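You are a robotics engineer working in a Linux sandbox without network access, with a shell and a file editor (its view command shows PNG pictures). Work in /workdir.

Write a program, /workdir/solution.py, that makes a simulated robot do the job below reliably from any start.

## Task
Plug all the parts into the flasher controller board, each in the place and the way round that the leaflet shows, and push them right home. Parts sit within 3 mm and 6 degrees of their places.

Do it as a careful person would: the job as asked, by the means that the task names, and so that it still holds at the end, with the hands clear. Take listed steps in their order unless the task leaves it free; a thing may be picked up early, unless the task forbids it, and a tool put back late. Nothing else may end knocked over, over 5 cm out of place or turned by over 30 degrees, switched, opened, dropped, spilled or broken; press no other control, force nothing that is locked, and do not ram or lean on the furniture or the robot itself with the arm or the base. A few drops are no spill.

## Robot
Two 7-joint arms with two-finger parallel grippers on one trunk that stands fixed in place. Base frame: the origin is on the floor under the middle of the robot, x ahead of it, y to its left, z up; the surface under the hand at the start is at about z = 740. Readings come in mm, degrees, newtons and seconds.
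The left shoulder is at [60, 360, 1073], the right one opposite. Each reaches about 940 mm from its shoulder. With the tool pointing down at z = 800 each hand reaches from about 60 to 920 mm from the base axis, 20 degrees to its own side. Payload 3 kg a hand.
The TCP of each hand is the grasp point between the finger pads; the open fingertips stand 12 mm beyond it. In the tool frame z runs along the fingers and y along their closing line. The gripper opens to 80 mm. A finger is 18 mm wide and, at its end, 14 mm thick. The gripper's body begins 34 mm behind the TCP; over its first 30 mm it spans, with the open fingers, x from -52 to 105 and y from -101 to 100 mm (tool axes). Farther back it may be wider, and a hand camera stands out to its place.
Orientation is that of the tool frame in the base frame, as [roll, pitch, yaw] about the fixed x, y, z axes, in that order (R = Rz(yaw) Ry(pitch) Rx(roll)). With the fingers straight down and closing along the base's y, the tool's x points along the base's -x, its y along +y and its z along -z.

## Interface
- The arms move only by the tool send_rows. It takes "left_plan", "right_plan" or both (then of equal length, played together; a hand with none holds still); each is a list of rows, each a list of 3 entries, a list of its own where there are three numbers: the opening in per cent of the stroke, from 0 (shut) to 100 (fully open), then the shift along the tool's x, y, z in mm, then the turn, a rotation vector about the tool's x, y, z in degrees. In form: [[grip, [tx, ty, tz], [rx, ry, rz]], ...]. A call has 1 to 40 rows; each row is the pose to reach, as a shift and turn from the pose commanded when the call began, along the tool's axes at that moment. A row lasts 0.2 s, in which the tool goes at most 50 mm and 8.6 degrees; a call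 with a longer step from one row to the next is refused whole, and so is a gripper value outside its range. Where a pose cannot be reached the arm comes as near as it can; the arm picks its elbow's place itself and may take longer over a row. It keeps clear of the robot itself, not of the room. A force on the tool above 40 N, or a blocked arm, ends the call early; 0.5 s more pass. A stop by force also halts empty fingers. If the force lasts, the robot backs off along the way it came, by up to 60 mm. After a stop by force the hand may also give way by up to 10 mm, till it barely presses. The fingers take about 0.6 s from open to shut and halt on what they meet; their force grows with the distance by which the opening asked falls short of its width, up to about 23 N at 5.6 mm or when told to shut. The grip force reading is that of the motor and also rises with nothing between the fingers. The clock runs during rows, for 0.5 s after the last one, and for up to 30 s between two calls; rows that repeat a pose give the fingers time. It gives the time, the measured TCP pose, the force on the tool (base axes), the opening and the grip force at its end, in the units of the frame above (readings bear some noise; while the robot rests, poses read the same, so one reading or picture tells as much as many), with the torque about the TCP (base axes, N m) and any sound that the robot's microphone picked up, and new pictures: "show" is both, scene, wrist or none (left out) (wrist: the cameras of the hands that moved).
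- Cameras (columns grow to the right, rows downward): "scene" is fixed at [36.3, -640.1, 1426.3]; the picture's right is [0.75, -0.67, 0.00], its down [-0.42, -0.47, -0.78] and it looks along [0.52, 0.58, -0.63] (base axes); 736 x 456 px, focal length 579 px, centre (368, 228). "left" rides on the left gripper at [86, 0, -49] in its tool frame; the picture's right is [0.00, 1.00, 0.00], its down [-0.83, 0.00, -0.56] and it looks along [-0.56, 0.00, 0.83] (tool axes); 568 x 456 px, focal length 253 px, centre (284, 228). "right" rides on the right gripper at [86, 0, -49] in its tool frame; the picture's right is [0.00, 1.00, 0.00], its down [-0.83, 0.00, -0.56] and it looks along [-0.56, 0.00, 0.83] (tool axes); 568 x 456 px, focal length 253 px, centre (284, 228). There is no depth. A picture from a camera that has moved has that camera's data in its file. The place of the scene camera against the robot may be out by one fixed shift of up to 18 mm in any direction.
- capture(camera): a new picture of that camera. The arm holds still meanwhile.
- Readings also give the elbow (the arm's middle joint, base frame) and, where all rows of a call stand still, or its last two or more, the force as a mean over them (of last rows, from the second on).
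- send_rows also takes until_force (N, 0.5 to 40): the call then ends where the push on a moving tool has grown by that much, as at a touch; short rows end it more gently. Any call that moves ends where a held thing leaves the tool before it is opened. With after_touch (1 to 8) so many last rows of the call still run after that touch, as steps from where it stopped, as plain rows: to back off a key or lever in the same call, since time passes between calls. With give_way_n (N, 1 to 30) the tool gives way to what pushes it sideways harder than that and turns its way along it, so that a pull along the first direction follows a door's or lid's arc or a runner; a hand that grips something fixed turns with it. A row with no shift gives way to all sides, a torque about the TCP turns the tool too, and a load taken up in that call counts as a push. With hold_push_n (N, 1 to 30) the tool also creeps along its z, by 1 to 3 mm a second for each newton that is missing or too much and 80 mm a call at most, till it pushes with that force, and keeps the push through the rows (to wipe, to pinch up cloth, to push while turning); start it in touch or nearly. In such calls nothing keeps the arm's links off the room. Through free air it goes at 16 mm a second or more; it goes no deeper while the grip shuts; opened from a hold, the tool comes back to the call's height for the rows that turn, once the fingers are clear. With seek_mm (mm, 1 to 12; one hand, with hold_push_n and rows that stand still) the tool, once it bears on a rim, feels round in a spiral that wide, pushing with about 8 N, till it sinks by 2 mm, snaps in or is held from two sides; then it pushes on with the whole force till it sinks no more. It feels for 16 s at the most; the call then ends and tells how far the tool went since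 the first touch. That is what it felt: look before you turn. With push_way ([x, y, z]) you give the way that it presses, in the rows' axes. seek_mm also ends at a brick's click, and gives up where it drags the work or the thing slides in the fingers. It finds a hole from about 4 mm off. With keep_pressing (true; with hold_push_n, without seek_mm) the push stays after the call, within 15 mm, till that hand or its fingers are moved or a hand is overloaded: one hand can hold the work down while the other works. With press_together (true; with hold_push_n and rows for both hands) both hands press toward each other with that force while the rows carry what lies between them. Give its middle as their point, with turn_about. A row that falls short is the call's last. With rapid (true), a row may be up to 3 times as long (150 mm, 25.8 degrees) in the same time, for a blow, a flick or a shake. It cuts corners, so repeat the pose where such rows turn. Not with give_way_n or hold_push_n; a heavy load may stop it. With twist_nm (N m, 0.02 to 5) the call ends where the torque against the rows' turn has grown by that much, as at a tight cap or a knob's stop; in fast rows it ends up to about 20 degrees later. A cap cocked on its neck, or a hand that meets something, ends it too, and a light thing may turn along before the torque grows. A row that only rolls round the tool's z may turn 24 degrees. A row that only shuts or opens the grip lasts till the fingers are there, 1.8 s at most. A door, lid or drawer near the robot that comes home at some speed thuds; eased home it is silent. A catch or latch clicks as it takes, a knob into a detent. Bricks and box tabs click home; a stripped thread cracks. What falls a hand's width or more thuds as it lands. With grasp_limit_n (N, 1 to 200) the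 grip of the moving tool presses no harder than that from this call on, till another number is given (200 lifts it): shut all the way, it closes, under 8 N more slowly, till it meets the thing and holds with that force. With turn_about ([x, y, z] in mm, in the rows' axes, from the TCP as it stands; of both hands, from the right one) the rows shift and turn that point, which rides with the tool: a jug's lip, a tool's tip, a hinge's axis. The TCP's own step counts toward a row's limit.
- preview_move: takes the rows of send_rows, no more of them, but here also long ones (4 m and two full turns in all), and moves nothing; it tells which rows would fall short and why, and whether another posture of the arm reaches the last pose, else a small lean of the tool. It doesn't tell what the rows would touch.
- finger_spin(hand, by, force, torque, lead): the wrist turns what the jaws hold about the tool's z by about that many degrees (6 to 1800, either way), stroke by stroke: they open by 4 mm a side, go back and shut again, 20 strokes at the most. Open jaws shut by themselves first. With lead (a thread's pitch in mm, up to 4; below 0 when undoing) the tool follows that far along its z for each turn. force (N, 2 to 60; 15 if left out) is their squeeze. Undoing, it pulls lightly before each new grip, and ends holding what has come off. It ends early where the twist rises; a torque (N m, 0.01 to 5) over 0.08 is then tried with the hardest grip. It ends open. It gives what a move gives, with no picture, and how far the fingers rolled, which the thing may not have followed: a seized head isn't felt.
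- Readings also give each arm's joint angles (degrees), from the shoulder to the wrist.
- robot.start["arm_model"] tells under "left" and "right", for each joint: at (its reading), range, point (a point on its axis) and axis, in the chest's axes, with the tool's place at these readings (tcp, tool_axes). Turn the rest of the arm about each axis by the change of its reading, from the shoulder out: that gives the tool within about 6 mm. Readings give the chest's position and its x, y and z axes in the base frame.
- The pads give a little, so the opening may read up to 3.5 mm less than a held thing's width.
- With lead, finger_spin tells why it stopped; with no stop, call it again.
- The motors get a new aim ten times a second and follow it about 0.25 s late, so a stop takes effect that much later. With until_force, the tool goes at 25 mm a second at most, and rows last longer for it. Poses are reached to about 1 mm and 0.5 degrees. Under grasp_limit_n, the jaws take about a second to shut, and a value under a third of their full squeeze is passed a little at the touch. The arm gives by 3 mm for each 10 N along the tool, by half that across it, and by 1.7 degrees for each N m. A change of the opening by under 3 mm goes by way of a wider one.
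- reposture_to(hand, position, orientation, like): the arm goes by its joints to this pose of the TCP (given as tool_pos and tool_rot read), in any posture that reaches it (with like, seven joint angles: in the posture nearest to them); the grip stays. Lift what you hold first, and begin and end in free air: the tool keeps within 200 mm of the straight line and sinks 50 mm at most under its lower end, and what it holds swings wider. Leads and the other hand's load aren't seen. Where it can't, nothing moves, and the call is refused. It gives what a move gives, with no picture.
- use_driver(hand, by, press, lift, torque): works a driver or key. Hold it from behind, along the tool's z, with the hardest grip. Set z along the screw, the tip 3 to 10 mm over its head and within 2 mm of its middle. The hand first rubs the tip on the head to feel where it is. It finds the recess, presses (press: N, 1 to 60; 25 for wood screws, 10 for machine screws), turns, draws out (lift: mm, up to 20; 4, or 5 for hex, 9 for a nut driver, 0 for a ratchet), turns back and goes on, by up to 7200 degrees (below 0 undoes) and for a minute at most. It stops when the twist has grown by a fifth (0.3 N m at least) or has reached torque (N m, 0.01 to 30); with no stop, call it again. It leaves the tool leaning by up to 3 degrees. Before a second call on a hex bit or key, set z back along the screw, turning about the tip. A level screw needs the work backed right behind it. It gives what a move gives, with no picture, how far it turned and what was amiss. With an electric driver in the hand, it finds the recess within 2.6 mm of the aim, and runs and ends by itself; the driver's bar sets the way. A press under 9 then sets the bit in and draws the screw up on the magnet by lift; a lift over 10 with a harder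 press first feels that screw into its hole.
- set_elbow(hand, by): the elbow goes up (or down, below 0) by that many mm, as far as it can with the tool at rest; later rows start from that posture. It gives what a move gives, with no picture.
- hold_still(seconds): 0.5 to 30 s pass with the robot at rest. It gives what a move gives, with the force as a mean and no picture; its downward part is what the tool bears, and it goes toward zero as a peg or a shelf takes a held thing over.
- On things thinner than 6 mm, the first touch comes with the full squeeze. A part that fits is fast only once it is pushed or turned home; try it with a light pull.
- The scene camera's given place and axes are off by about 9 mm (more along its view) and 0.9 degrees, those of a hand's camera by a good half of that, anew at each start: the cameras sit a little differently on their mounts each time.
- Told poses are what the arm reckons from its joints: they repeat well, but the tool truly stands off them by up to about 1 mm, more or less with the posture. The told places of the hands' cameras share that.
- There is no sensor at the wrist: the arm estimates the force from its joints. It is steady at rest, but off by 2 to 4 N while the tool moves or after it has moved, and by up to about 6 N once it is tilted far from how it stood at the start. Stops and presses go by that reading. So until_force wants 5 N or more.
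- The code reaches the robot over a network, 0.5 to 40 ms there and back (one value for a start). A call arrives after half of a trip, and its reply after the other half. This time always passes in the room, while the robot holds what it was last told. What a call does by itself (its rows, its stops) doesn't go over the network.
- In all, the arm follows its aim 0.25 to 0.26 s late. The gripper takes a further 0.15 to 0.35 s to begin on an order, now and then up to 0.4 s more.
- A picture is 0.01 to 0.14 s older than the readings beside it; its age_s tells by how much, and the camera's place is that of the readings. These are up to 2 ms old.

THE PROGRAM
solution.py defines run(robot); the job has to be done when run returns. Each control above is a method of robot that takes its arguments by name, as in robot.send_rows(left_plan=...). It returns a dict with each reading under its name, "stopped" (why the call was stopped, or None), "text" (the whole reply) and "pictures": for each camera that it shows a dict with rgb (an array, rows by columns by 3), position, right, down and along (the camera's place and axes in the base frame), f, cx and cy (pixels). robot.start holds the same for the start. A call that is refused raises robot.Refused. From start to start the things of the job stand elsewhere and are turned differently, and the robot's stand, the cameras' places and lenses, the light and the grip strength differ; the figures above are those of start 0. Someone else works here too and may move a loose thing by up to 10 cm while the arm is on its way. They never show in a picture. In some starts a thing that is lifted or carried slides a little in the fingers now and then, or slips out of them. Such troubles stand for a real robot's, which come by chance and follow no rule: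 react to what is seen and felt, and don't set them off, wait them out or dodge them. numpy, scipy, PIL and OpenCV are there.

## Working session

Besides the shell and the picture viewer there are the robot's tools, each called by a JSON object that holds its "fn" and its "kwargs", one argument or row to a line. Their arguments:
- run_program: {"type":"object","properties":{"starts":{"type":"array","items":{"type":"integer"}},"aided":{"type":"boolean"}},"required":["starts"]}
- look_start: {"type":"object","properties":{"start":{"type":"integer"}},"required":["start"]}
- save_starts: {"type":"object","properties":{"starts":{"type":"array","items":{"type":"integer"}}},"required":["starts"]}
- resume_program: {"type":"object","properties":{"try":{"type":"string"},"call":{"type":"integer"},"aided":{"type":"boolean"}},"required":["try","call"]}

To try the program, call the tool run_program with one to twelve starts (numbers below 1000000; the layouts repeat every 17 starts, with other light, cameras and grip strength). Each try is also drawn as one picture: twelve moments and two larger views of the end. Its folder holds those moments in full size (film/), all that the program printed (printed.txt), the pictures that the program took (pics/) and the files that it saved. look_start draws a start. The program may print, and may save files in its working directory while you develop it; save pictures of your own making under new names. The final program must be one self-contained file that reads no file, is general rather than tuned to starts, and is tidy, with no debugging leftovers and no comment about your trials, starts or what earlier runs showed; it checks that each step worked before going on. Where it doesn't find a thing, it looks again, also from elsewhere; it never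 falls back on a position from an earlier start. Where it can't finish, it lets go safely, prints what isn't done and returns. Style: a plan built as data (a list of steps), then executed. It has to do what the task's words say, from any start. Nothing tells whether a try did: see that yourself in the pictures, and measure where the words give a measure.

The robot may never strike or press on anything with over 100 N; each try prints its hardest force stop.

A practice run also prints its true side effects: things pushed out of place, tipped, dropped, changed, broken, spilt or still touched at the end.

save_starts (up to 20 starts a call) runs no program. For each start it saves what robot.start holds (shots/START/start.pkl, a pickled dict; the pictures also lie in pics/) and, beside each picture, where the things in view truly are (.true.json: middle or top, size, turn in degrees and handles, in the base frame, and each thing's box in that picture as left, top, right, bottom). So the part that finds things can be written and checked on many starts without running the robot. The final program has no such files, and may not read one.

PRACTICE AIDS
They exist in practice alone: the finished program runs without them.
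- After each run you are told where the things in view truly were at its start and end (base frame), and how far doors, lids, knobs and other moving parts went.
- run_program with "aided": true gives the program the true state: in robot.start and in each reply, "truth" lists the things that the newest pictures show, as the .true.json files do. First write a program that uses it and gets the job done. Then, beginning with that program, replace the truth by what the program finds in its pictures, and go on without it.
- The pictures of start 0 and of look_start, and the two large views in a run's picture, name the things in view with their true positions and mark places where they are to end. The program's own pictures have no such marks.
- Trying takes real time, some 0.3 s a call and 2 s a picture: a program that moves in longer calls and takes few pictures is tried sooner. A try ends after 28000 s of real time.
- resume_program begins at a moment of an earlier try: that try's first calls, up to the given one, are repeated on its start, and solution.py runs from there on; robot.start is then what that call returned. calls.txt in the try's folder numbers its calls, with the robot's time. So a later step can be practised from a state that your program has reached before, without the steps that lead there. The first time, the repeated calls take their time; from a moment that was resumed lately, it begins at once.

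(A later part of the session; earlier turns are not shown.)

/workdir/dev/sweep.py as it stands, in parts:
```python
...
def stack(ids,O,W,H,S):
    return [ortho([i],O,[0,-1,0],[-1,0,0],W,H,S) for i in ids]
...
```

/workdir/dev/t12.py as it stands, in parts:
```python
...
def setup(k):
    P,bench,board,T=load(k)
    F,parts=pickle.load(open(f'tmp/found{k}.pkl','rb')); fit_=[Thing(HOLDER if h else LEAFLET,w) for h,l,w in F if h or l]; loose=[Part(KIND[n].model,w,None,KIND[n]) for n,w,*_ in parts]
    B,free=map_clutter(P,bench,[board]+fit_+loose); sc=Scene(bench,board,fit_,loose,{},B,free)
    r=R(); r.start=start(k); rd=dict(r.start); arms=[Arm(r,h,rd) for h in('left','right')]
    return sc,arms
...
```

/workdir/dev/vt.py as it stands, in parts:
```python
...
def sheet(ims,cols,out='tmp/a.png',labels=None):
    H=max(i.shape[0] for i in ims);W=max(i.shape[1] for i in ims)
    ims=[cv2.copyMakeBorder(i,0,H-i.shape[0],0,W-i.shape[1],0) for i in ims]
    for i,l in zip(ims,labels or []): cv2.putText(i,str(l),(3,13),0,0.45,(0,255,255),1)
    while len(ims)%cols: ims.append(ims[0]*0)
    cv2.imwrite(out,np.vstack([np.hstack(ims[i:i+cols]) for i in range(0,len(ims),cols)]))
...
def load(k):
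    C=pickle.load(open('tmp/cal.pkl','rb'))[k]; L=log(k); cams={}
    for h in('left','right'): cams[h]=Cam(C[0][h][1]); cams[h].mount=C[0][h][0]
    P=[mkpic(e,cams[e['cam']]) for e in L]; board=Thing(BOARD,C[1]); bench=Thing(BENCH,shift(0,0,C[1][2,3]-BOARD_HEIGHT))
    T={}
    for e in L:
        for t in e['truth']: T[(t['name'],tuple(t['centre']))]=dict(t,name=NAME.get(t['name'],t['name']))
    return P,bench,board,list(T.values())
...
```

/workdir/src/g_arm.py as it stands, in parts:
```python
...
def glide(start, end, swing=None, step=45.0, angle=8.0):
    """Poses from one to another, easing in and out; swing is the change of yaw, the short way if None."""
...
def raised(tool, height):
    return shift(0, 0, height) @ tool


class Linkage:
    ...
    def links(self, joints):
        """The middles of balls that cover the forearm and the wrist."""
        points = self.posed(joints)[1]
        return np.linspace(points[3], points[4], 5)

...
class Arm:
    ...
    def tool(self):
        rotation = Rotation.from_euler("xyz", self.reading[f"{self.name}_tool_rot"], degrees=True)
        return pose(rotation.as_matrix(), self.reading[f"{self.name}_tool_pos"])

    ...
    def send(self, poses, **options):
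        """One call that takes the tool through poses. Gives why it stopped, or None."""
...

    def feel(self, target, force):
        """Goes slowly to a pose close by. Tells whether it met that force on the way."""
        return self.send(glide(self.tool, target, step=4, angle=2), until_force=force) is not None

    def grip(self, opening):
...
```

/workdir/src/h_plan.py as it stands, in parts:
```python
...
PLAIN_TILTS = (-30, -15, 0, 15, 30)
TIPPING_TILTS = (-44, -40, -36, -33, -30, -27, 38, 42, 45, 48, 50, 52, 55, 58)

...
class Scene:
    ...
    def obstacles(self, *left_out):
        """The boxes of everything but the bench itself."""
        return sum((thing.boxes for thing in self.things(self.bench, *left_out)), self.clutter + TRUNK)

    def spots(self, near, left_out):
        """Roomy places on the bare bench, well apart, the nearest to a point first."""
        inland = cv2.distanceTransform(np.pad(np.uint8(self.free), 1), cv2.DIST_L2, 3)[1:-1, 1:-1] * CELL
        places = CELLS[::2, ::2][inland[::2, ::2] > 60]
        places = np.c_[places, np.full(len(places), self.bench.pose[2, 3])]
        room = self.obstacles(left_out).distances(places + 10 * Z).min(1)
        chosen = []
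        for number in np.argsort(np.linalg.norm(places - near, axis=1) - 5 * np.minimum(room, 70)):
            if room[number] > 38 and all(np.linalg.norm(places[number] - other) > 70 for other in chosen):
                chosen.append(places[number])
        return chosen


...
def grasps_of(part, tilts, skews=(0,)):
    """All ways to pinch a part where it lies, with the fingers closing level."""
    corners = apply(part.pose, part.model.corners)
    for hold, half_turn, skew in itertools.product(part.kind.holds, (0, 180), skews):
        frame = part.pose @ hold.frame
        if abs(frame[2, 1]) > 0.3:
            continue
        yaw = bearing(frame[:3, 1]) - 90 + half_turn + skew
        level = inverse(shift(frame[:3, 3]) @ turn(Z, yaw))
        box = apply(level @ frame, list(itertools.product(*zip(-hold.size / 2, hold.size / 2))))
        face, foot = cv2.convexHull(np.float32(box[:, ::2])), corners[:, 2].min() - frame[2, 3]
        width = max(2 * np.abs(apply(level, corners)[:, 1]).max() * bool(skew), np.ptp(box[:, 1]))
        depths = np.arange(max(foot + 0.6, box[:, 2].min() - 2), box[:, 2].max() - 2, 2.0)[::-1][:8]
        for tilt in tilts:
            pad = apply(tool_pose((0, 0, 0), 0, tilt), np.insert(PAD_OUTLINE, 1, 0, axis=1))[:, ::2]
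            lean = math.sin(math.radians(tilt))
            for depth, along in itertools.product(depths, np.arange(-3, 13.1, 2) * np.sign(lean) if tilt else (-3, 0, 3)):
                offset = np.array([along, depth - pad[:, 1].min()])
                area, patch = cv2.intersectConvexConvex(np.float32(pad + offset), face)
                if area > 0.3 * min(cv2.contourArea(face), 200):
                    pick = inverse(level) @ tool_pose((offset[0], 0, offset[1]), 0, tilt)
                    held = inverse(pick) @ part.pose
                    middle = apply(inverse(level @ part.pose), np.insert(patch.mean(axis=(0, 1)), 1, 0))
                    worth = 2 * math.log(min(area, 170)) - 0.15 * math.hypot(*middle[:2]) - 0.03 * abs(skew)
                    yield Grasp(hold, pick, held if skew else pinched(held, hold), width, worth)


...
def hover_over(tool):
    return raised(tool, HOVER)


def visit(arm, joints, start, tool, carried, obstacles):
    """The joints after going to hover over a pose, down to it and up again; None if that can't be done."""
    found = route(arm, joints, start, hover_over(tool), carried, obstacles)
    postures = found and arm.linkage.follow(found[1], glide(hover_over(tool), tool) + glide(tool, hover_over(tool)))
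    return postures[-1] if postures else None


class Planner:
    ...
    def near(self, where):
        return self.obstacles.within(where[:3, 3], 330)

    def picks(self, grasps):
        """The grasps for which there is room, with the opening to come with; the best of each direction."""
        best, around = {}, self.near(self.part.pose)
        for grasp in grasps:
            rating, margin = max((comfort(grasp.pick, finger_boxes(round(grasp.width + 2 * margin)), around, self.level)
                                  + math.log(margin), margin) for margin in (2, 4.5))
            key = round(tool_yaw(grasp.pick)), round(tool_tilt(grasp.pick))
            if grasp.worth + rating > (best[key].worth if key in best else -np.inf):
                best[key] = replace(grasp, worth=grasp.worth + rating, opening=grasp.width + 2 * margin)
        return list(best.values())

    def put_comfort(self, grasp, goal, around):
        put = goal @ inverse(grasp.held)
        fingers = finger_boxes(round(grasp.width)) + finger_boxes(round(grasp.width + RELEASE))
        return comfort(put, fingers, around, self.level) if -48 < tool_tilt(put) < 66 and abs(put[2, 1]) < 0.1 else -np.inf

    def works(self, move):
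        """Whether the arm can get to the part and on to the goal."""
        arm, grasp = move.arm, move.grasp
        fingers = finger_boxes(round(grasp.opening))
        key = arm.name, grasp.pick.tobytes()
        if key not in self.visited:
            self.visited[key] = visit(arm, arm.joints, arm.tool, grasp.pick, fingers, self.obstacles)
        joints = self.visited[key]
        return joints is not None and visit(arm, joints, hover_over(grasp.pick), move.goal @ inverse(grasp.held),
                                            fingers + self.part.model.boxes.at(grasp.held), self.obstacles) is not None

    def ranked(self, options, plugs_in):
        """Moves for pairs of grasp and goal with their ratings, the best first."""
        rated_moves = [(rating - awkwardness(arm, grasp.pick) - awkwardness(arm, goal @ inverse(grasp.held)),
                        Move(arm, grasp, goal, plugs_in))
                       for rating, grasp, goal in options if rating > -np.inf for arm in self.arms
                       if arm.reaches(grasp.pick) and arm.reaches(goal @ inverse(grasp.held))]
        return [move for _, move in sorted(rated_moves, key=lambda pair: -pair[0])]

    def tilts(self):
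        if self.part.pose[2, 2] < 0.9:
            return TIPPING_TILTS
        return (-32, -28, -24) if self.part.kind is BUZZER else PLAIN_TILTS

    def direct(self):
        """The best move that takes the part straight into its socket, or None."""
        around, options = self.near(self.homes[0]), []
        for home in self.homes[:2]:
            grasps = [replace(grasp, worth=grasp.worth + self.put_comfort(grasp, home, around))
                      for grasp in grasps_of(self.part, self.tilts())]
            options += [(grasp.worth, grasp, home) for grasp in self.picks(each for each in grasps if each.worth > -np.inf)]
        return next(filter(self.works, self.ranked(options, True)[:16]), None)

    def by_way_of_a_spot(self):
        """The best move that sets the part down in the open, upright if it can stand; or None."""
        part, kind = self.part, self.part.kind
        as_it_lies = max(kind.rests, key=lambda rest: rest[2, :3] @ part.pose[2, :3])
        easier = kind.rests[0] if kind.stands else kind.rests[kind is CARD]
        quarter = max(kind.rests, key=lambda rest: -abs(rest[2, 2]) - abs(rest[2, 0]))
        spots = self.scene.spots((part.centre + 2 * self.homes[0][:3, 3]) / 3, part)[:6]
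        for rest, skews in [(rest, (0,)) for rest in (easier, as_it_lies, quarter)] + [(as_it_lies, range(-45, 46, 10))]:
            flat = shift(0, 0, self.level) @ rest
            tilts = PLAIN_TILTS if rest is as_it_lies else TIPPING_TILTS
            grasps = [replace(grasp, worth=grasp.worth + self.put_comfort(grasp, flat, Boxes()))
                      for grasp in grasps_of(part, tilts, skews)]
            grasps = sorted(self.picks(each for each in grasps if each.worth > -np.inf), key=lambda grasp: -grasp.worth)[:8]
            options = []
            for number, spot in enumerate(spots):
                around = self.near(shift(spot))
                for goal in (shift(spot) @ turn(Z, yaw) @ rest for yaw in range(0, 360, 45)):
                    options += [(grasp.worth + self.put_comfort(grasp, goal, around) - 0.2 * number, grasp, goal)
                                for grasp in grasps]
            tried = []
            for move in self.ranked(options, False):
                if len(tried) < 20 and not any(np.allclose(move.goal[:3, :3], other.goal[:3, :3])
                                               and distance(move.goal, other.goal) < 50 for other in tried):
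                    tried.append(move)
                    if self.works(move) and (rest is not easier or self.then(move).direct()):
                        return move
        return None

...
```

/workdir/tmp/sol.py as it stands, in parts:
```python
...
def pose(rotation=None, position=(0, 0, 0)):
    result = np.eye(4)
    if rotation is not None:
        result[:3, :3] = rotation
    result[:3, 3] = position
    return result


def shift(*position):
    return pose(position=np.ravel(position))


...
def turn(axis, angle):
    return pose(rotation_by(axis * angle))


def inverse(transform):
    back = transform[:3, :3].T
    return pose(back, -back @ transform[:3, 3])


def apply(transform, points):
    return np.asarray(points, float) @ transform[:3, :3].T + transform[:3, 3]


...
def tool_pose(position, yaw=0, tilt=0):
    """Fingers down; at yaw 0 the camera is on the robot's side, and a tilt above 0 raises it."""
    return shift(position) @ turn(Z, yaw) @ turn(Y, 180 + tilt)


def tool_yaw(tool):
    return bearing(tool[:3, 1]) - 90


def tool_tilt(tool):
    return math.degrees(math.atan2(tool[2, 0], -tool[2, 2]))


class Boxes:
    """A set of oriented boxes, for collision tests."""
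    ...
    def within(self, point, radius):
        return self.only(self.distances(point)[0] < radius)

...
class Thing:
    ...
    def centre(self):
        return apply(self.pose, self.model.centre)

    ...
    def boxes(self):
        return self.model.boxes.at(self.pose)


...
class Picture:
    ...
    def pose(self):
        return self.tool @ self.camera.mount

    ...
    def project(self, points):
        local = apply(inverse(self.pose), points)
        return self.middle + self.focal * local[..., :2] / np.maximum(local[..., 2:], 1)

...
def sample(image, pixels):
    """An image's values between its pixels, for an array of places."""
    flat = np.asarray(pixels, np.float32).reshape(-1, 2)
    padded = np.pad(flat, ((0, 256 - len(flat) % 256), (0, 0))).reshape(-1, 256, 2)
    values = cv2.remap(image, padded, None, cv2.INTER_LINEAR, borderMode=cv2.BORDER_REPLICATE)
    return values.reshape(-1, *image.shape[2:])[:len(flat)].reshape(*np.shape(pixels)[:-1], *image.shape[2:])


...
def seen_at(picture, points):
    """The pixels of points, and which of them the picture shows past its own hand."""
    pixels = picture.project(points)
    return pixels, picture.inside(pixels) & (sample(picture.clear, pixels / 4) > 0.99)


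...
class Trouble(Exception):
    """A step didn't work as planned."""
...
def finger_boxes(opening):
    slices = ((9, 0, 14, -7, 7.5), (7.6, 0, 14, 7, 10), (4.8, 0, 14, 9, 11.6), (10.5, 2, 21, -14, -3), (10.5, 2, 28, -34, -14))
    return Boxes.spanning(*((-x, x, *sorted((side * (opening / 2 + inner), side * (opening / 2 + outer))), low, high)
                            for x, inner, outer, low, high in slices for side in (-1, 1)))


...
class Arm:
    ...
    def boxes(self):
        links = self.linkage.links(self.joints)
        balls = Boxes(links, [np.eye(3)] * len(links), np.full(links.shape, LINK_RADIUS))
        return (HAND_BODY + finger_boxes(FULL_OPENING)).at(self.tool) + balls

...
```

```bash
cd /workdir; python3 - <<'E'
s=open('src/g_arm.py').read()
s=s.replace("return np.linspace(points[3], points[4], 5)","return np.linspace(points[3], points[4], 5)[2:]")
s=s.replace('''    def feel(self, target, force):
        """Goes slowly to a pose close by. Tells whether it met that force on the way."""
        return self.send(glide(self.tool, target, step=4, angle=2), until_force=force) is not None
''','''    def feel(self, target, force, slowly=4.0):
        """Goes down to a pose, the last stretch slowly. Tells whether it met that force on the way."""
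        before = raised(target, min(slowly, self.tool[2, 3] - target[2, 3]))
        path = glide(self.tool, before, step=5, angle=2) + glide(before, target, step=1.2)
        return self.send(path[:40], until_force=force) is not None

    def heard_snap(self):
        return any("heard" in line and ("snap" in line or "click" in line) for line in self.reading["text"].splitlines())
''')
open('src/g_arm.py','w').write(s)

s=open('src/h_plan.py').read()
a=s.index('    def tilts(self):'); b=s.index('    def by_way_of_a_spot')
s=s[:a]+'''    def direct(self):
        """The best move that takes the part straight into its socket, or None."""
        around = self.near(self.homes[0])
        for tilts in ((0,), (-30, -15, 15, 30)) if self.part.pose[2, 2] > 0.9 else (TIPPING_TILTS,):
            options = []
            for home in self.homes[:2] if len(self.homes) < 3 else self.homes[::3]:
                grasps = [replace(grasp, worth=grasp.worth + self.put_comfort(grasp, home, around))
                          for grasp in grasps_of(self.part, tilts)]
                options += [(grasp.worth, grasp, home) for grasp in self.picks(grasps)]
            move = next(filter(self.works, self.ranked(options, True)[:12]), None)
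            if move:
                return move
        return None

'''+s[b:]
s=s.replace("self.picks(each for each in grasps if each.worth > -np.inf)","self.picks(grasps)")
s=s.replace('''        for grasp in grasps:
            rating, margin''','''        for grasp in sorted(grasps, key=lambda grasp: -grasp.worth):
            key = round(tool_yaw(grasp.pick)), round(tool_tilt(grasp.pick))
            record = best[key].worth if key in best else -np.inf
            if grasp.worth + 6 <= record:
                continue
            rating, margin''')
s=s.replace('''            key = round(tool_yaw(grasp.pick)), round(tool_tilt(grasp.pick))
            if grasp.worth + rating > (best[key].worth if key in best else -np.inf):''','''            if grasp.worth + rating > record:''')
s=s.replace("if tilt else (-3, 0, 3))","if tilt else (0,))")
open('src/h_plan.py','w').write(s)
E
cd dev; time timeout 550 python3 t12.py
```

```text
0:
   blue fuse r~(-43,-0|45,-0 w19+9 17) l>(-135,48|-0,-40 w19+9 13) 4s
   yellow fuse r~(43,-0|-225,-1 w19+9 18) l>(-45,-27|-180,61 w19+9 13) 5s
   red fuse l~(-16,-0|-45,0 w19+9 18) r>(-225,50|-0,-38 w19+9 12) 4s
   total 14s
1:
   green plug r~(-171,15|-0,15 w16+9 20) l>(-0,-0|0,0 w16+9 21) 1s
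   blue fuse l~(-190,15|-135,15 w19+9 17) l>(-135,42|0,-46 w19+9 13) 1s
   yellow fuse r~(-258,-0|-225,-0 w19+9 17) r>(-225,42|0,-46 w19+9 13) 1s
   red fuse l~(-93,-0|-45,-0 w19+9 17) l>(-45,42|0,-46 w19+9 12) 1s
   total 5s
2:
   blue fuse l~(-28,-0|-90,0 w19+9 18) r>(90,-27|-180,61 w19+9 12) 2s
   total 5s
3:
   relay l>(-186,42|0,-48 w23+9 19) 0s
   blue fuse r~(-28,-0|-225,-0 w19+9 18) r>(-225,42|0,-46 w19+9 13) 1s
   yellow fuse r~(-171,15|-225,15 w19+9 16) r>(-225,42|0,-46 w19+9 13) 1s
   red fuse r~(29,-15|0,-15 w27+9 14) l>(-135,42|0,-46 w19+9 13) 1s
   total 5s
4:
   relay r>(1,-27|-180,63 w23+9 19) 1s
   blue fuse l~(4,-0|0,-0 w19+9 18) r>(0,42|0,-46 w19+9 12) 2s
   yellow fuse l~(-30,-0|0,-0 w19+9 18) r>(0,42|0,-46 w19+9 11) 1s
   total 5s
5: relay unseen;
   blue fuse NONE 8s
   yellow fuse NONE 0s
   total 21s
6:
   green plug l~(-96,-0|-10,-0 w22+9 20) l>(-45,-0|0,0 w16+9 21) 5s
   blue fuse l~(-4,-0|-90,-0 w19+9 18) r>(90,-27|-180,61 w19+9 13) 4s
   yellow fuse r~(-74,-0|-45,-0 w19+9 18) r>(-225,-27|-180,61 w19+9 13) 1s
   red fuse l~(11,15|-0,15 w19+9 17) r>(-180,42|0,-46 w19+9 13) 2s
   total 13s
7:
   green plug NONE 5s
   green plug r>(-32,-30|-90,60 w14+9 16) 0s
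   green plug r~(-9,-15|45,-15 w14+9 20) r>(45,-0|-90,-0 w14+9 21) 1s
   blue fuse r~(10,-0|45,-0 w27+9 16) l>(-90,-30|-180,58 w19+9 12) 1s
   yellow fuse r~(44,-0|-225,0 w19+9 16) r>(-225,42|0,-46 w19+9 13) 1s
   total 21s
8: timer card unseen;
   blue fuse NONE 9s
   red fuse l~(59,15|0,15 w19+9 15) r>(-0,-27|-180,61 w19+9 13) 1s
   total 12s
9:
   green plug l~(-92,-0|-0,-0 w14+9 21) l~(0,-0|0,-0 w14+9 21) l~(0,-0|0,-0 w14+9 21) 2s
   total 8s
10:
   green plug l~(-89,-0|-10,0 w28+9 19) l~(-45,-0|0,-0 w16+9 21) l~(0,-0|0,-0 w16+9 21) 3s
   blue fuse l~(22,-0|-45,-0 w19+9 17) l>(-45,42|0,-46 w19+9 12) 1s
   red fuse r~(-3,-0|-225,0 w19+9 17) r>(-225,42|0,-46 w19+9 13) 1s
   total 6s
11:
   green plug l~(-9,-0|-135,0 w16+9 21) l~(45,-0|0,-0 w16+9 21) l~(0,-0|0,-0 w16+9 21) 2s
   green plug r~(-89,-0|0,0 w14+9 21) r>(90,-0|-0,-0 w16+9 20) 2s
   blue fuse l~(-11,-0|-45,-0 w19+9 18) l>(-45,42|-0,-46 w19+9 12) 1s
   yellow fuse NONE 1s
   red fuse l~(-106,-0|-45,-0 w19+9 17) l>(-45,-27|-180,61 w19+9 13) 1s
   total 7s
12:
   blue fuse l~(14,-0|0,0 w19+9 17) l>(-180,48|-0,-40 w19+9 13) 1s
   red fuse l~(12,-0|-45,0 w19+9 18) r>(-45,42|-0,-46 w19+9 12) 1s
   total 3s
13:
   blue fuse NONE 12s
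   yellow fuse l~(21,-0|-90,-0 w19+9 18) r>(90,-27|-180,61 w19+9 13) 3s
   red fuse l~(25,-0|-90,-0 w19+9 18) l>(-90,-27|-180,61 w19+9 13) 6s
   total 32s
14:
   green plug l~(-6,-0|0,0 w16+9 21) l~(0,-0|0,-0 w16+9 21) l~(0,-0|0,-0 w16+9 21) 2s
   blue fuse l~(-142,-0|-45,-0 w19+9 18) r>(-225,42|-0,-46 w19+9 13) 1s
   total 4s
15:
   total 2s
16:
   yellow fuse r~(-14,-0|0,-0 w19+9 18) r>(0,42|0,-46 w19+9 13) 1s
   total 3s
real	1m42.295s
user	3m2.533s
sys	0m1.367s
```

```bash
cd /workdir; python3 - <<'E'
s=open('src/h_plan.py').read()
a=s.index('    def by_way_of_a_spot')
s=s[:a]+'''    def to_spots(self, rest, tilts, skews=(0,)):
        """Moves that work and that set the part down in the open, resting like that; the best first."""
        flat, options, tried = shift(0, 0, self.level) @ rest, [], []
        grasps = [replace(grasp, worth=grasp.worth + self.put_comfort(grasp, flat, Boxes()))
                  for grasp in grasps_of(self.part, tilts, skews)]
        grasps = sorted(self.picks(grasps), key=lambda grasp: -grasp.worth)[:8]
        spots = self.scene.spots((self.part.centre + 2 * self.homes[0][:3, 3]) / 3, self.obstacles) if grasps else []
        for number, spot in enumerate(spots[:6]):
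            around = self.near(shift(spot))
            for goal in (shift(spot) @ turn(Z, yaw) @ rest for yaw in range(0, 360, 45)):
                options += [(grasp.worth + self.put_comfort(grasp, goal, around) - 0.2 * number, grasp, goal)
                            for grasp in grasps]
        for move in self.ranked(options, False):
            like_it = sum(1 + (move.goal is other.goal) for other in tried if np.allclose(move.goal[:3, :3], other.goal[:3, :3]))
            if like_it < 1 + len(tried) // 6 and len(tried) < 24 and self.first_leg(move) is not None:
                tried.append(move)
                if self.works(move):
                    yield move

    def standing_up(self):
        stands = self.part.kind.stands and self.part.pose[2, 2] < 0.9
        return self.to_spots(self.part.kind.rests[0], TIPPING_TILTS) if stands else iter(())

    def shifting(self):
        """Moves that leave the part resting as it does; or, from an awkward rest, on a broad side."""
        rests, up = self.part.kind.rests, self.part.pose[2, :3]
        as_it_lies = max(rests, key=lambda rest: rest[2, :3] @ up)
        sides = [rest for rest in rests if abs(rest[2, 2]) < 0.5]
        if up[2] < -0.5 or (up[2] > 0.5 and not self.part.kind.stands):
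            return itertools.chain.from_iterable(self.to_spots(rest, TIPPING_TILTS) for rest in sides)
        return itertools.chain(self.to_spots(as_it_lies, PLAIN_TILTS), self.to_spots(as_it_lies, PLAIN_TILTS, SKEWS))

    def then(self, move):
        """The planner for the part as a move would leave it."""
        later = copy.copy(self)
        later.part = self.part.at(move.goal)
        return later

    def promising(self):
        """Moves after which the part can be plugged in, or stood up and then plugged in; then any others."""
        yield from filter(None, [self.direct()])
        yield from (move for move in self.standing_up() if self.then(move).direct())
        shifts = []
        for move in itertools.islice(self.shifting(), 12):
            shifts.append(move)
            if self.then(move).direct() or any(self.then(move).standing_up()):
                yield move
        yield from itertools.chain(self.standing_up(), shifts)

    def next_move(self):
        for move in self.promising():
            return move
        raise Trouble("there is no room to take hold of it")
'''
a=s.index('    def works(self'); b=s.index('    def ranked')
s=s[:a]+'''    def first_leg(self, move):
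        """The arm's joints after it has taken the part, or None if it can't get there."""
        arm, grasp = move.arm, move.grasp
        key = arm.name, grasp.pick.tobytes()
        if key not in self.visited:
            fingers = finger_boxes(round(grasp.opening))
            self.visited[key] = visit(arm, arm.joints, arm.tool, grasp.pick, fingers, self.obstacles)
        return self.visited[key]

    def works(self, move):
        """Whether the arm can get to the part and on to the goal."""
        joints, grasp = self.first_leg(move), move.grasp
        carried = finger_boxes(round(grasp.width)) + self.part.model.boxes.at(grasp.held)
        return joints is not None and visit(move.arm, joints, hover_over(grasp.pick), move.goal @ inverse(grasp.held),
                                            carried, self.obstacles) is not None

'''+s[b:]
s=s.replace("def spots(self, near, left_out):","def spots(self, near, obstacles):").replace("room = self.obstacles(left_out).distances","room = obstacles.distances")
s=s.replace("TIPPING_TILTS = (","SKEWS = (-45, -35, -25, -15, -7, 7, 15, 25, 35, 45)\nTIPPING_TILTS = (")
s=s.replace("if area > 0.3 * min(cv2.contourArea(face), 200):","if area > 0.25 * min(cv2.contourArea(face), 180):")
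open('src/h_plan.py','w').write(s)
E
cd dev; sed -i "s/txt+=f'\\\\n   {kind.name}{line}/txt+=f'\\\\n   {kind.name}{c[0].centre.round() if \"NONE\" in line else \"\"}{line}/" t12.py; time timeout 550 python3 t12.py 5 7 8 9 10 11 13 14
```

```text
5: relay unseen;
   blue fuse l~(34,-0|-0,-0 w19+9 18) l~(0,-0|0,-0 w19+9 18) l~(0,-0|0,-0 w19+9 18) 4s
   yellow fuse[ 581. -127.  742.] NONE 0s
   total 18s
7:
   green plug[625. 162. 748.] NONE 4s
   green plug r>(-32,-30|-90,60 w14+9 16) 0s
   green plug r~(-9,-15|45,-15 w14+9 20) r>(45,-0|-90,-0 w14+9 21) 1s
   blue fuse r~(10,-0|-225,-0 w27+9 16) r>(-180,42|0,-46 w19+9 13) 1s
   yellow fuse r~(44,-0|-225,0 w19+9 16) r>(-225,42|0,-46 w19+9 13) 1s
   total 21s
8: timer card unseen;
   blue fuse l~(-20,-0|-225,0 w27+9 16) r>(90,-27|-180,61 w19+9 13) 8s
   red fuse l~(59,15|0,15 w19+9 15) r>(-0,-27|-180,61 w19+9 13) 1s
   total 11s
9:
   green plug l~(-92,-0|-45,-0 w14+9 21) l>(-225,-27|90,63 w14+9 17) 4s
   total 12s
10:
   green plug l~(-89,-0|-55,0 w28+9 19) l>(90,48|0,-42 w16+9 16) 4s
   blue fuse l~(22,-0|-135,-0 w19+9 17) l>(-135,42|0,-46 w19+9 13) 1s
   red fuse r~(-3,-0|-225,0 w19+9 17) r>(-225,42|0,-46 w19+9 13) 1s
   total 7s
11:
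   green plug l~(-9,-0|-135,0 w16+9 21) l>(-135,45|-0,-45 w16+9 12) 1s
   green plug r~(-89,-0|0,0 w14+9 21) r>(90,-0|-0,-0 w16+9 20) 3s
   blue fuse l~(-11,-0|-135,-0 w19+9 18) l>(-135,42|-0,-46 w19+9 13) 1s
   yellow fuse[805. -32. 743.] NONE 1s
   red fuse l~(-106,-0|-45,-0 w19+9 17) l>(-45,-27|-180,61 w19+9 13) 1s
   total 8s
13:
   blue fuse l~(15,15|-0,15 w19+9 17) r~(-0,-0|45,-0 w19+9 17) r>(45,-27|-180,61 w19+9 13) 10s
   yellow fuse l~(21,-0|-90,-0 w19+9 18) r>(90,-27|-180,61 w19+9 13) 3s
   red fuse l~(25,-0|-90,-0 w19+9 18) l>(-90,-27|-180,61 w19+9 13) 6s
   total 30s
14:
   green plug l~(-186,-0|-45,-0 w16+9 21) l~(-45,-30|-180,60 w16+9 15) l>(-90,-0|90,0 w14+9 21) 6s
   blue fuse l~(-142,-0|-45,-0 w19+9 18) r>(-225,42|-0,-46 w19+9 13) 1s
   total 9s
real	1m10.751s
user	2m2.786s
sys	0m0.785s
```

```bash
cd /workdir/dev; cat > t16.py <<'E'
from t12 import *
ims=[]
for k,name,x in((5,'yellow',581),(7,'green',625),(11,'yellow',805),(5,'blue',0)):
    P,bench,board,T=load(k); sc,arms=setup(k)
    p=min([p for p in sc.loose if p.kind.name.startswith(name)],key=lambda p:abs(p.centre[0]-x)); print(k,p.centre,board.pose[:3,3],p.pose[:3,2])
    c=p.centre; g=np.stack(np.meshgrid(c[1]-np.arange(-70,70,.35),c[0]-np.arange(-70,70,.35)),-1)[...,::-1]; g=np.dstack([g,np.full(g.shape[:2],c[2])])
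    v=min([v for v in P if seen_at(v,c[None])[1][0]],key=lambda v:np.linalg.norm((v.eye-c)[:2])); im=sample(v.raw,v.project(g))[...,::-1].copy()
    B=sc.obstacles(p).within(c,80)
    for cc,A,h in zip(B.centres,B.axes,B.halves):
        pts=cc+np.array(list(itertools.product(*zip(-h,h))))@A.T; cv2.polylines(im,[cv2.convexHull(np.int32((c[1::-1]-pts[:,1::-1])/.35+200))],True,(255,0,255),1)
    ims.append(im)
sheet(ims,4)
E
python3 t16.py
```

```text
5 [ 581.14 -126.97  742.01] [583.11  20.41 766.41] [ 0.95 -0.31  0.04]
7 [624.9  161.98 748.02] [733.67 -80.26 766.36] [-0.85  0.53 -0.  ]
11 [805.02 -32.26 742.66] [682.6   19.82 767.02] [-0.59  0.8   0.03]
5 [418.61 276.11 742.1 ] [583.11  20.41 766.41] [0.83 0.56 0.03]
```

View /workdir/tmp/a.png

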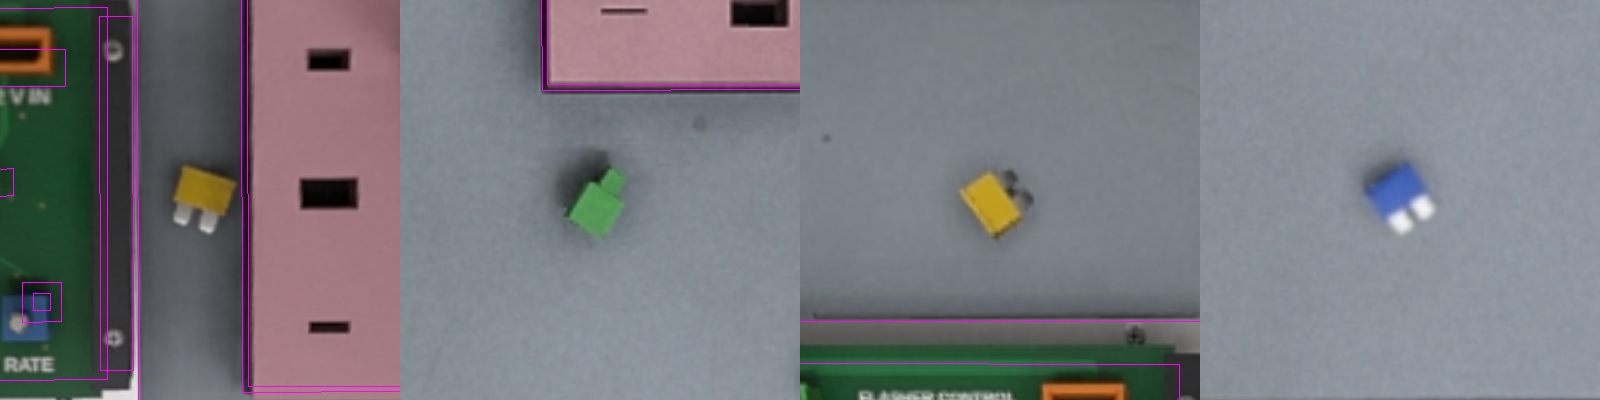

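```bash
cd /workdir; python3 - <<'E'
s=open('src/h_plan.py').read()
s=s.replace("SKEWS = (-45, -35, -25, -15, -7, 7, 15, 25, 35, 45)","SKEWS = tuple(skew for skew in range(-80, 91, 10) if skew)")
s=s.replace("- 0.03 * abs(skew)","- 2 * abs(math.sin(math.radians(2 * skew)))")
s=s.replace("width = max(2 * np.abs(apply(level, corners)[:, 1]).max() * bool(skew), np.ptp(box[:, 1]))","across = apply(level, corners)[:, 1] if skew else box[:, 1]\n        width, aside = np.ptp(across), (across.min() + across.max()) / 2")
s=s.replace("tool_pose((offset[0], 0, offset[1]), 0, tilt)","tool_pose((offset[0], aside, offset[1]), 0, tilt)")
open('src/h_plan.py','w').write(s)
E
cd dev; sed -i "s/c\[0\].centre.round()/part.centre.round()/" t12.py; time timeout 550 python3 t12.py 5 7 11
```

```text
5: relay unseen;
   blue fuse l~(34,-0|-0,-0 w19+9 18) l~(0,-0|0,-0 w19+9 18) l~(0,-0|0,-0 w19+9 18) 4s
   yellow fuse r~(-268,-0|-25,0 w24+9 16) l>(-135,45|0,-43 w19+9 13) 3s
   total 21s
7:
   green plug[782.  60. 751.] NONE 7s
   green plug r>(-32,-30|-90,60 w14+9 16) 0s
   green plug r~(-9,-15|45,-15 w14+9 20) r>(45,-0|-90,-0 w14+9 21) 2s
   blue fuse r~(-5,-0|30,-0 w25+9 16) l>(-90,-30|-180,58 w19+9 12) 1s
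   yellow fuse r~(44,-0|-225,0 w19+9 16) r>(-225,42|0,-46 w19+9 13) 1s
   total 24s
11:
   green plug l~(-9,-0|-135,0 w16+9 21) l>(-135,45|-0,-45 w16+9 12) 1s
   green plug r~(-89,-0|0,0 w14+9 21) r>(90,-0|-0,-0 w16+9 20) 2s
   blue fuse l~(-11,-0|-135,-0 w19+9 18) l>(-135,42|-0,-46 w19+9 13) 1s
   yellow fuse[805. -32. 743.] NONE 1s
   red fuse l~(-106,-0|-45,-0 w19+9 17) l>(-45,-27|-180,61 w19+9 13) 1s
   total 7s
real	0m30.782s
user	0m55.014s
sys	0m0.373s
```

```bash
cd /workdir; ls; ls dev src runs; wc -l src/*.py; cat dev/build.sh; cat src/a_geometry.py
```

```text
dev
pics
runs
shots
solution.py
src
start0
tmp
dev:
ba.py
base.py
build.sh
data.py
e1.py
e2.py
e3.py
e4.py
handm.py
iktest.py
mont.py
ortho.py
refine.py
show.py
sweep.py
t1.py
t10.py
t11.py
t12.py
t13.py
t14.py
t15.py
t16.py
t2.py
t3.py
t4.py
t5.py
t6.py
t7.py
t8.py
t9.py
vt.py

runs:
002_start1
003_start0
004_start0
005_start0
006_start0
006_start1
006_start2
006_start3
006_start4
006_start5
006_start6
006_start7
006_start8
007_start10
007_start11
007_start12
007_start13
007_start14
007_start15
007_start16
007_start9

src:
a_geometry.py
b_shapes.py
c_kit.py
d_vision.py
e_scene.py
f_parts.py
g_arm.py
h_plan.py
  165 src/a_geometry.py
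  145 src/b_shapes.py
  125 src/c_kit.py
  247 src/d_vision.py
  169 src/e_scene.py
  218 src/f_parts.py
  169 src/g_arm.py
  277 src/h_plan.py
 1515 total
#!/bin/bash
cd /workdir && cat src/*.py > tmp/sol.py && if [ "$1" = install ]; then cat tmp/sol.py $2 > solution.py; fi
"""Plugs the thirteen parts into the flasher controller board, in the leaflet's order.

Lengths are in mm and angles in degrees; a pose is a 4 x 4 matrix.
"""
import copy
import functools
import itertools
import math
from dataclasses import dataclass, field, replace

import cv2
import numpy as np
from scipy.optimize import least_squares
from scipy.spatial import ConvexHull
from scipy.spatial.transform import Rotation

# ----------------------------------------------------------------------------------------------
# Geometry
# ----------------------------------------------------------------------------------------------

X, Y, Z = np.eye(3)


def pose(rotation=None, position=(0, 0, 0)):
    result = np.eye(4)
    if rotation is not None:
        result[:3, :3] = rotation
    result[:3, 3] = position
    return result


def shift(*position):
    return pose(position=np.ravel(position))


def rotation_by(vector):
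    """The rotation matrix of a rotation vector."""
    return cv2.Rodrigues(np.radians(np.asarray(vector, float)))[0]


def rotation_vector(rotation):
    return Rotation.from_matrix(rotation[:3, :3]).as_rotvec(degrees=True)


def turn(axis, angle):
    return pose(rotation_by(axis * angle))


def inverse(transform):
    back = transform[:3, :3].T
    return pose(back, -back @ transform[:3, 3])


def apply(transform, points):
    return np.asarray(points, float) @ transform[:3, :3].T + transform[:3, 3]


def nudged(transform, step):
    """The pose after a step (shift and rotation vector) along its own axes."""
    return transform @ pose(rotation_by(step[3:]), step[:3])


def step_between(first, second):
    relative = inverse(first) @ second
    return np.r_[relative[:3, 3], rotation_vector(relative)]


def adjoint(transform):
    """Takes a small step along a frame's own axes to the frame in which its pose is given."""
    rotation = transform[:3, :3]
    lever = np.radians(np.cross(transform[:3, 3], rotation.T).T)
    return np.block([[rotation, lever], [np.zeros((3, 3)), rotation]])


def unit(vectors):
    return vectors / (np.linalg.norm(vectors, axis=-1, keepdims=True) + 1e-12)


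def dot(first, second):
    return np.sum(first * second, axis=-1)


def distance(first, second):
    return float(np.linalg.norm(first[:3, 3] - second[:3, 3]))


def wrap(angle):
    return (angle + 180) % 360 - 180


def bearing(vector):
    return math.degrees(math.atan2(vector[1], vector[0]))


def angle_between(first, second):
    return math.degrees(math.acos(np.clip(first @ second, -1, 1)))


def tool_pose(position, yaw=0, tilt=0):
    """Fingers down; at yaw 0 the camera is on the robot's side, and a tilt above 0 raises it."""
    return shift(position) @ turn(Z, yaw) @ turn(Y, 180 + tilt)


def tool_yaw(tool):
    return bearing(tool[:3, 1]) - 90


def tool_tilt(tool):
    return math.degrees(math.atan2(tool[2, 0], -tool[2, 2]))


class Boxes:
    """A set of oriented boxes, for collision tests."""

    def __init__(self, centres=(), axes=(), halves=()):
        self.centres = np.reshape(centres, (-1, 3))
        self.axes = np.reshape(axes, (-1, 3, 3))
        self.halves = np.reshape(halves, (-1, 3))

    @classmethod
    def spanning(cls, *spans):
        """Boxes along the axes, each given as (x0, x1, y0, y1, z0, z1)."""
        spans = np.reshape(spans, (-1, 3, 2)).astype(float)
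        return cls(spans.mean(2), np.tile(np.eye(3), (len(spans), 1, 1)), np.ptp(spans, axis=2) / 2)

    def at(self, transform):
        return Boxes(apply(transform, self.centres), transform[:3, :3] @ self.axes, self.halves)

    def __add__(self, other):
        return Boxes(np.vstack([self.centres, other.centres]), np.vstack([self.axes, other.axes]),
                     np.vstack([self.halves, other.halves]))

    @property
    def lowest(self):
        return np.min(self.centres[:, 2] - dot(np.abs(self.axes[:, 2]), self.halves))

    def only(self, chosen):
        return Boxes(self.centres[chosen], self.axes[chosen], self.halves[chosen])

    def within(self, point, radius):
        return self.only(self.distances(point)[0] < radius)

    def distances(self, points):
        """How far each point is from each box."""
        local = (np.reshape(points, (-1, 3)) - self.centres[:, None]) @ self.axes
        beyond = np.maximum(np.abs(local) - self.halves[:, None], 0)
        return np.sqrt(np.einsum("bpi,bpi->pb", beyond, beyond))

    def gap(self, other, enough=30.0):
        """The least gap to another set, by separating axes; below 0 where they overlap."""
        reach = np.linalg.norm(self.halves, axis=1)[:, None] + enough
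        mine, theirs = np.nonzero(other.distances(self.centres) < reach)
        if not len(mine):
            return enough
        a, b = self.axes[mine].transpose(0, 2, 1), other.axes[theirs].transpose(0, 2, 1)
        crossed = np.cross(a[:, :, None], b[:, None]).reshape(-1, 9, 3)
        length = np.linalg.norm(crossed, axis=2, keepdims=True)
        crossed = np.where(length > 1e-3, crossed / (length + 1e-9), a[:, :1])
        ways = np.concatenate([a, b, crossed], axis=1)
        apart = np.abs(ways @ (other.centres[theirs] - self.centres[mine])[:, :, None])
        apart -= np.abs(ways @ self.axes[mine]) @ self.halves[mine][:, :, None]
        apart -= np.abs(ways @ other.axes[theirs]) @ other.halves[theirs][:, :, None]
        return min(enough, float(apart.max(axis=1).min()))
```

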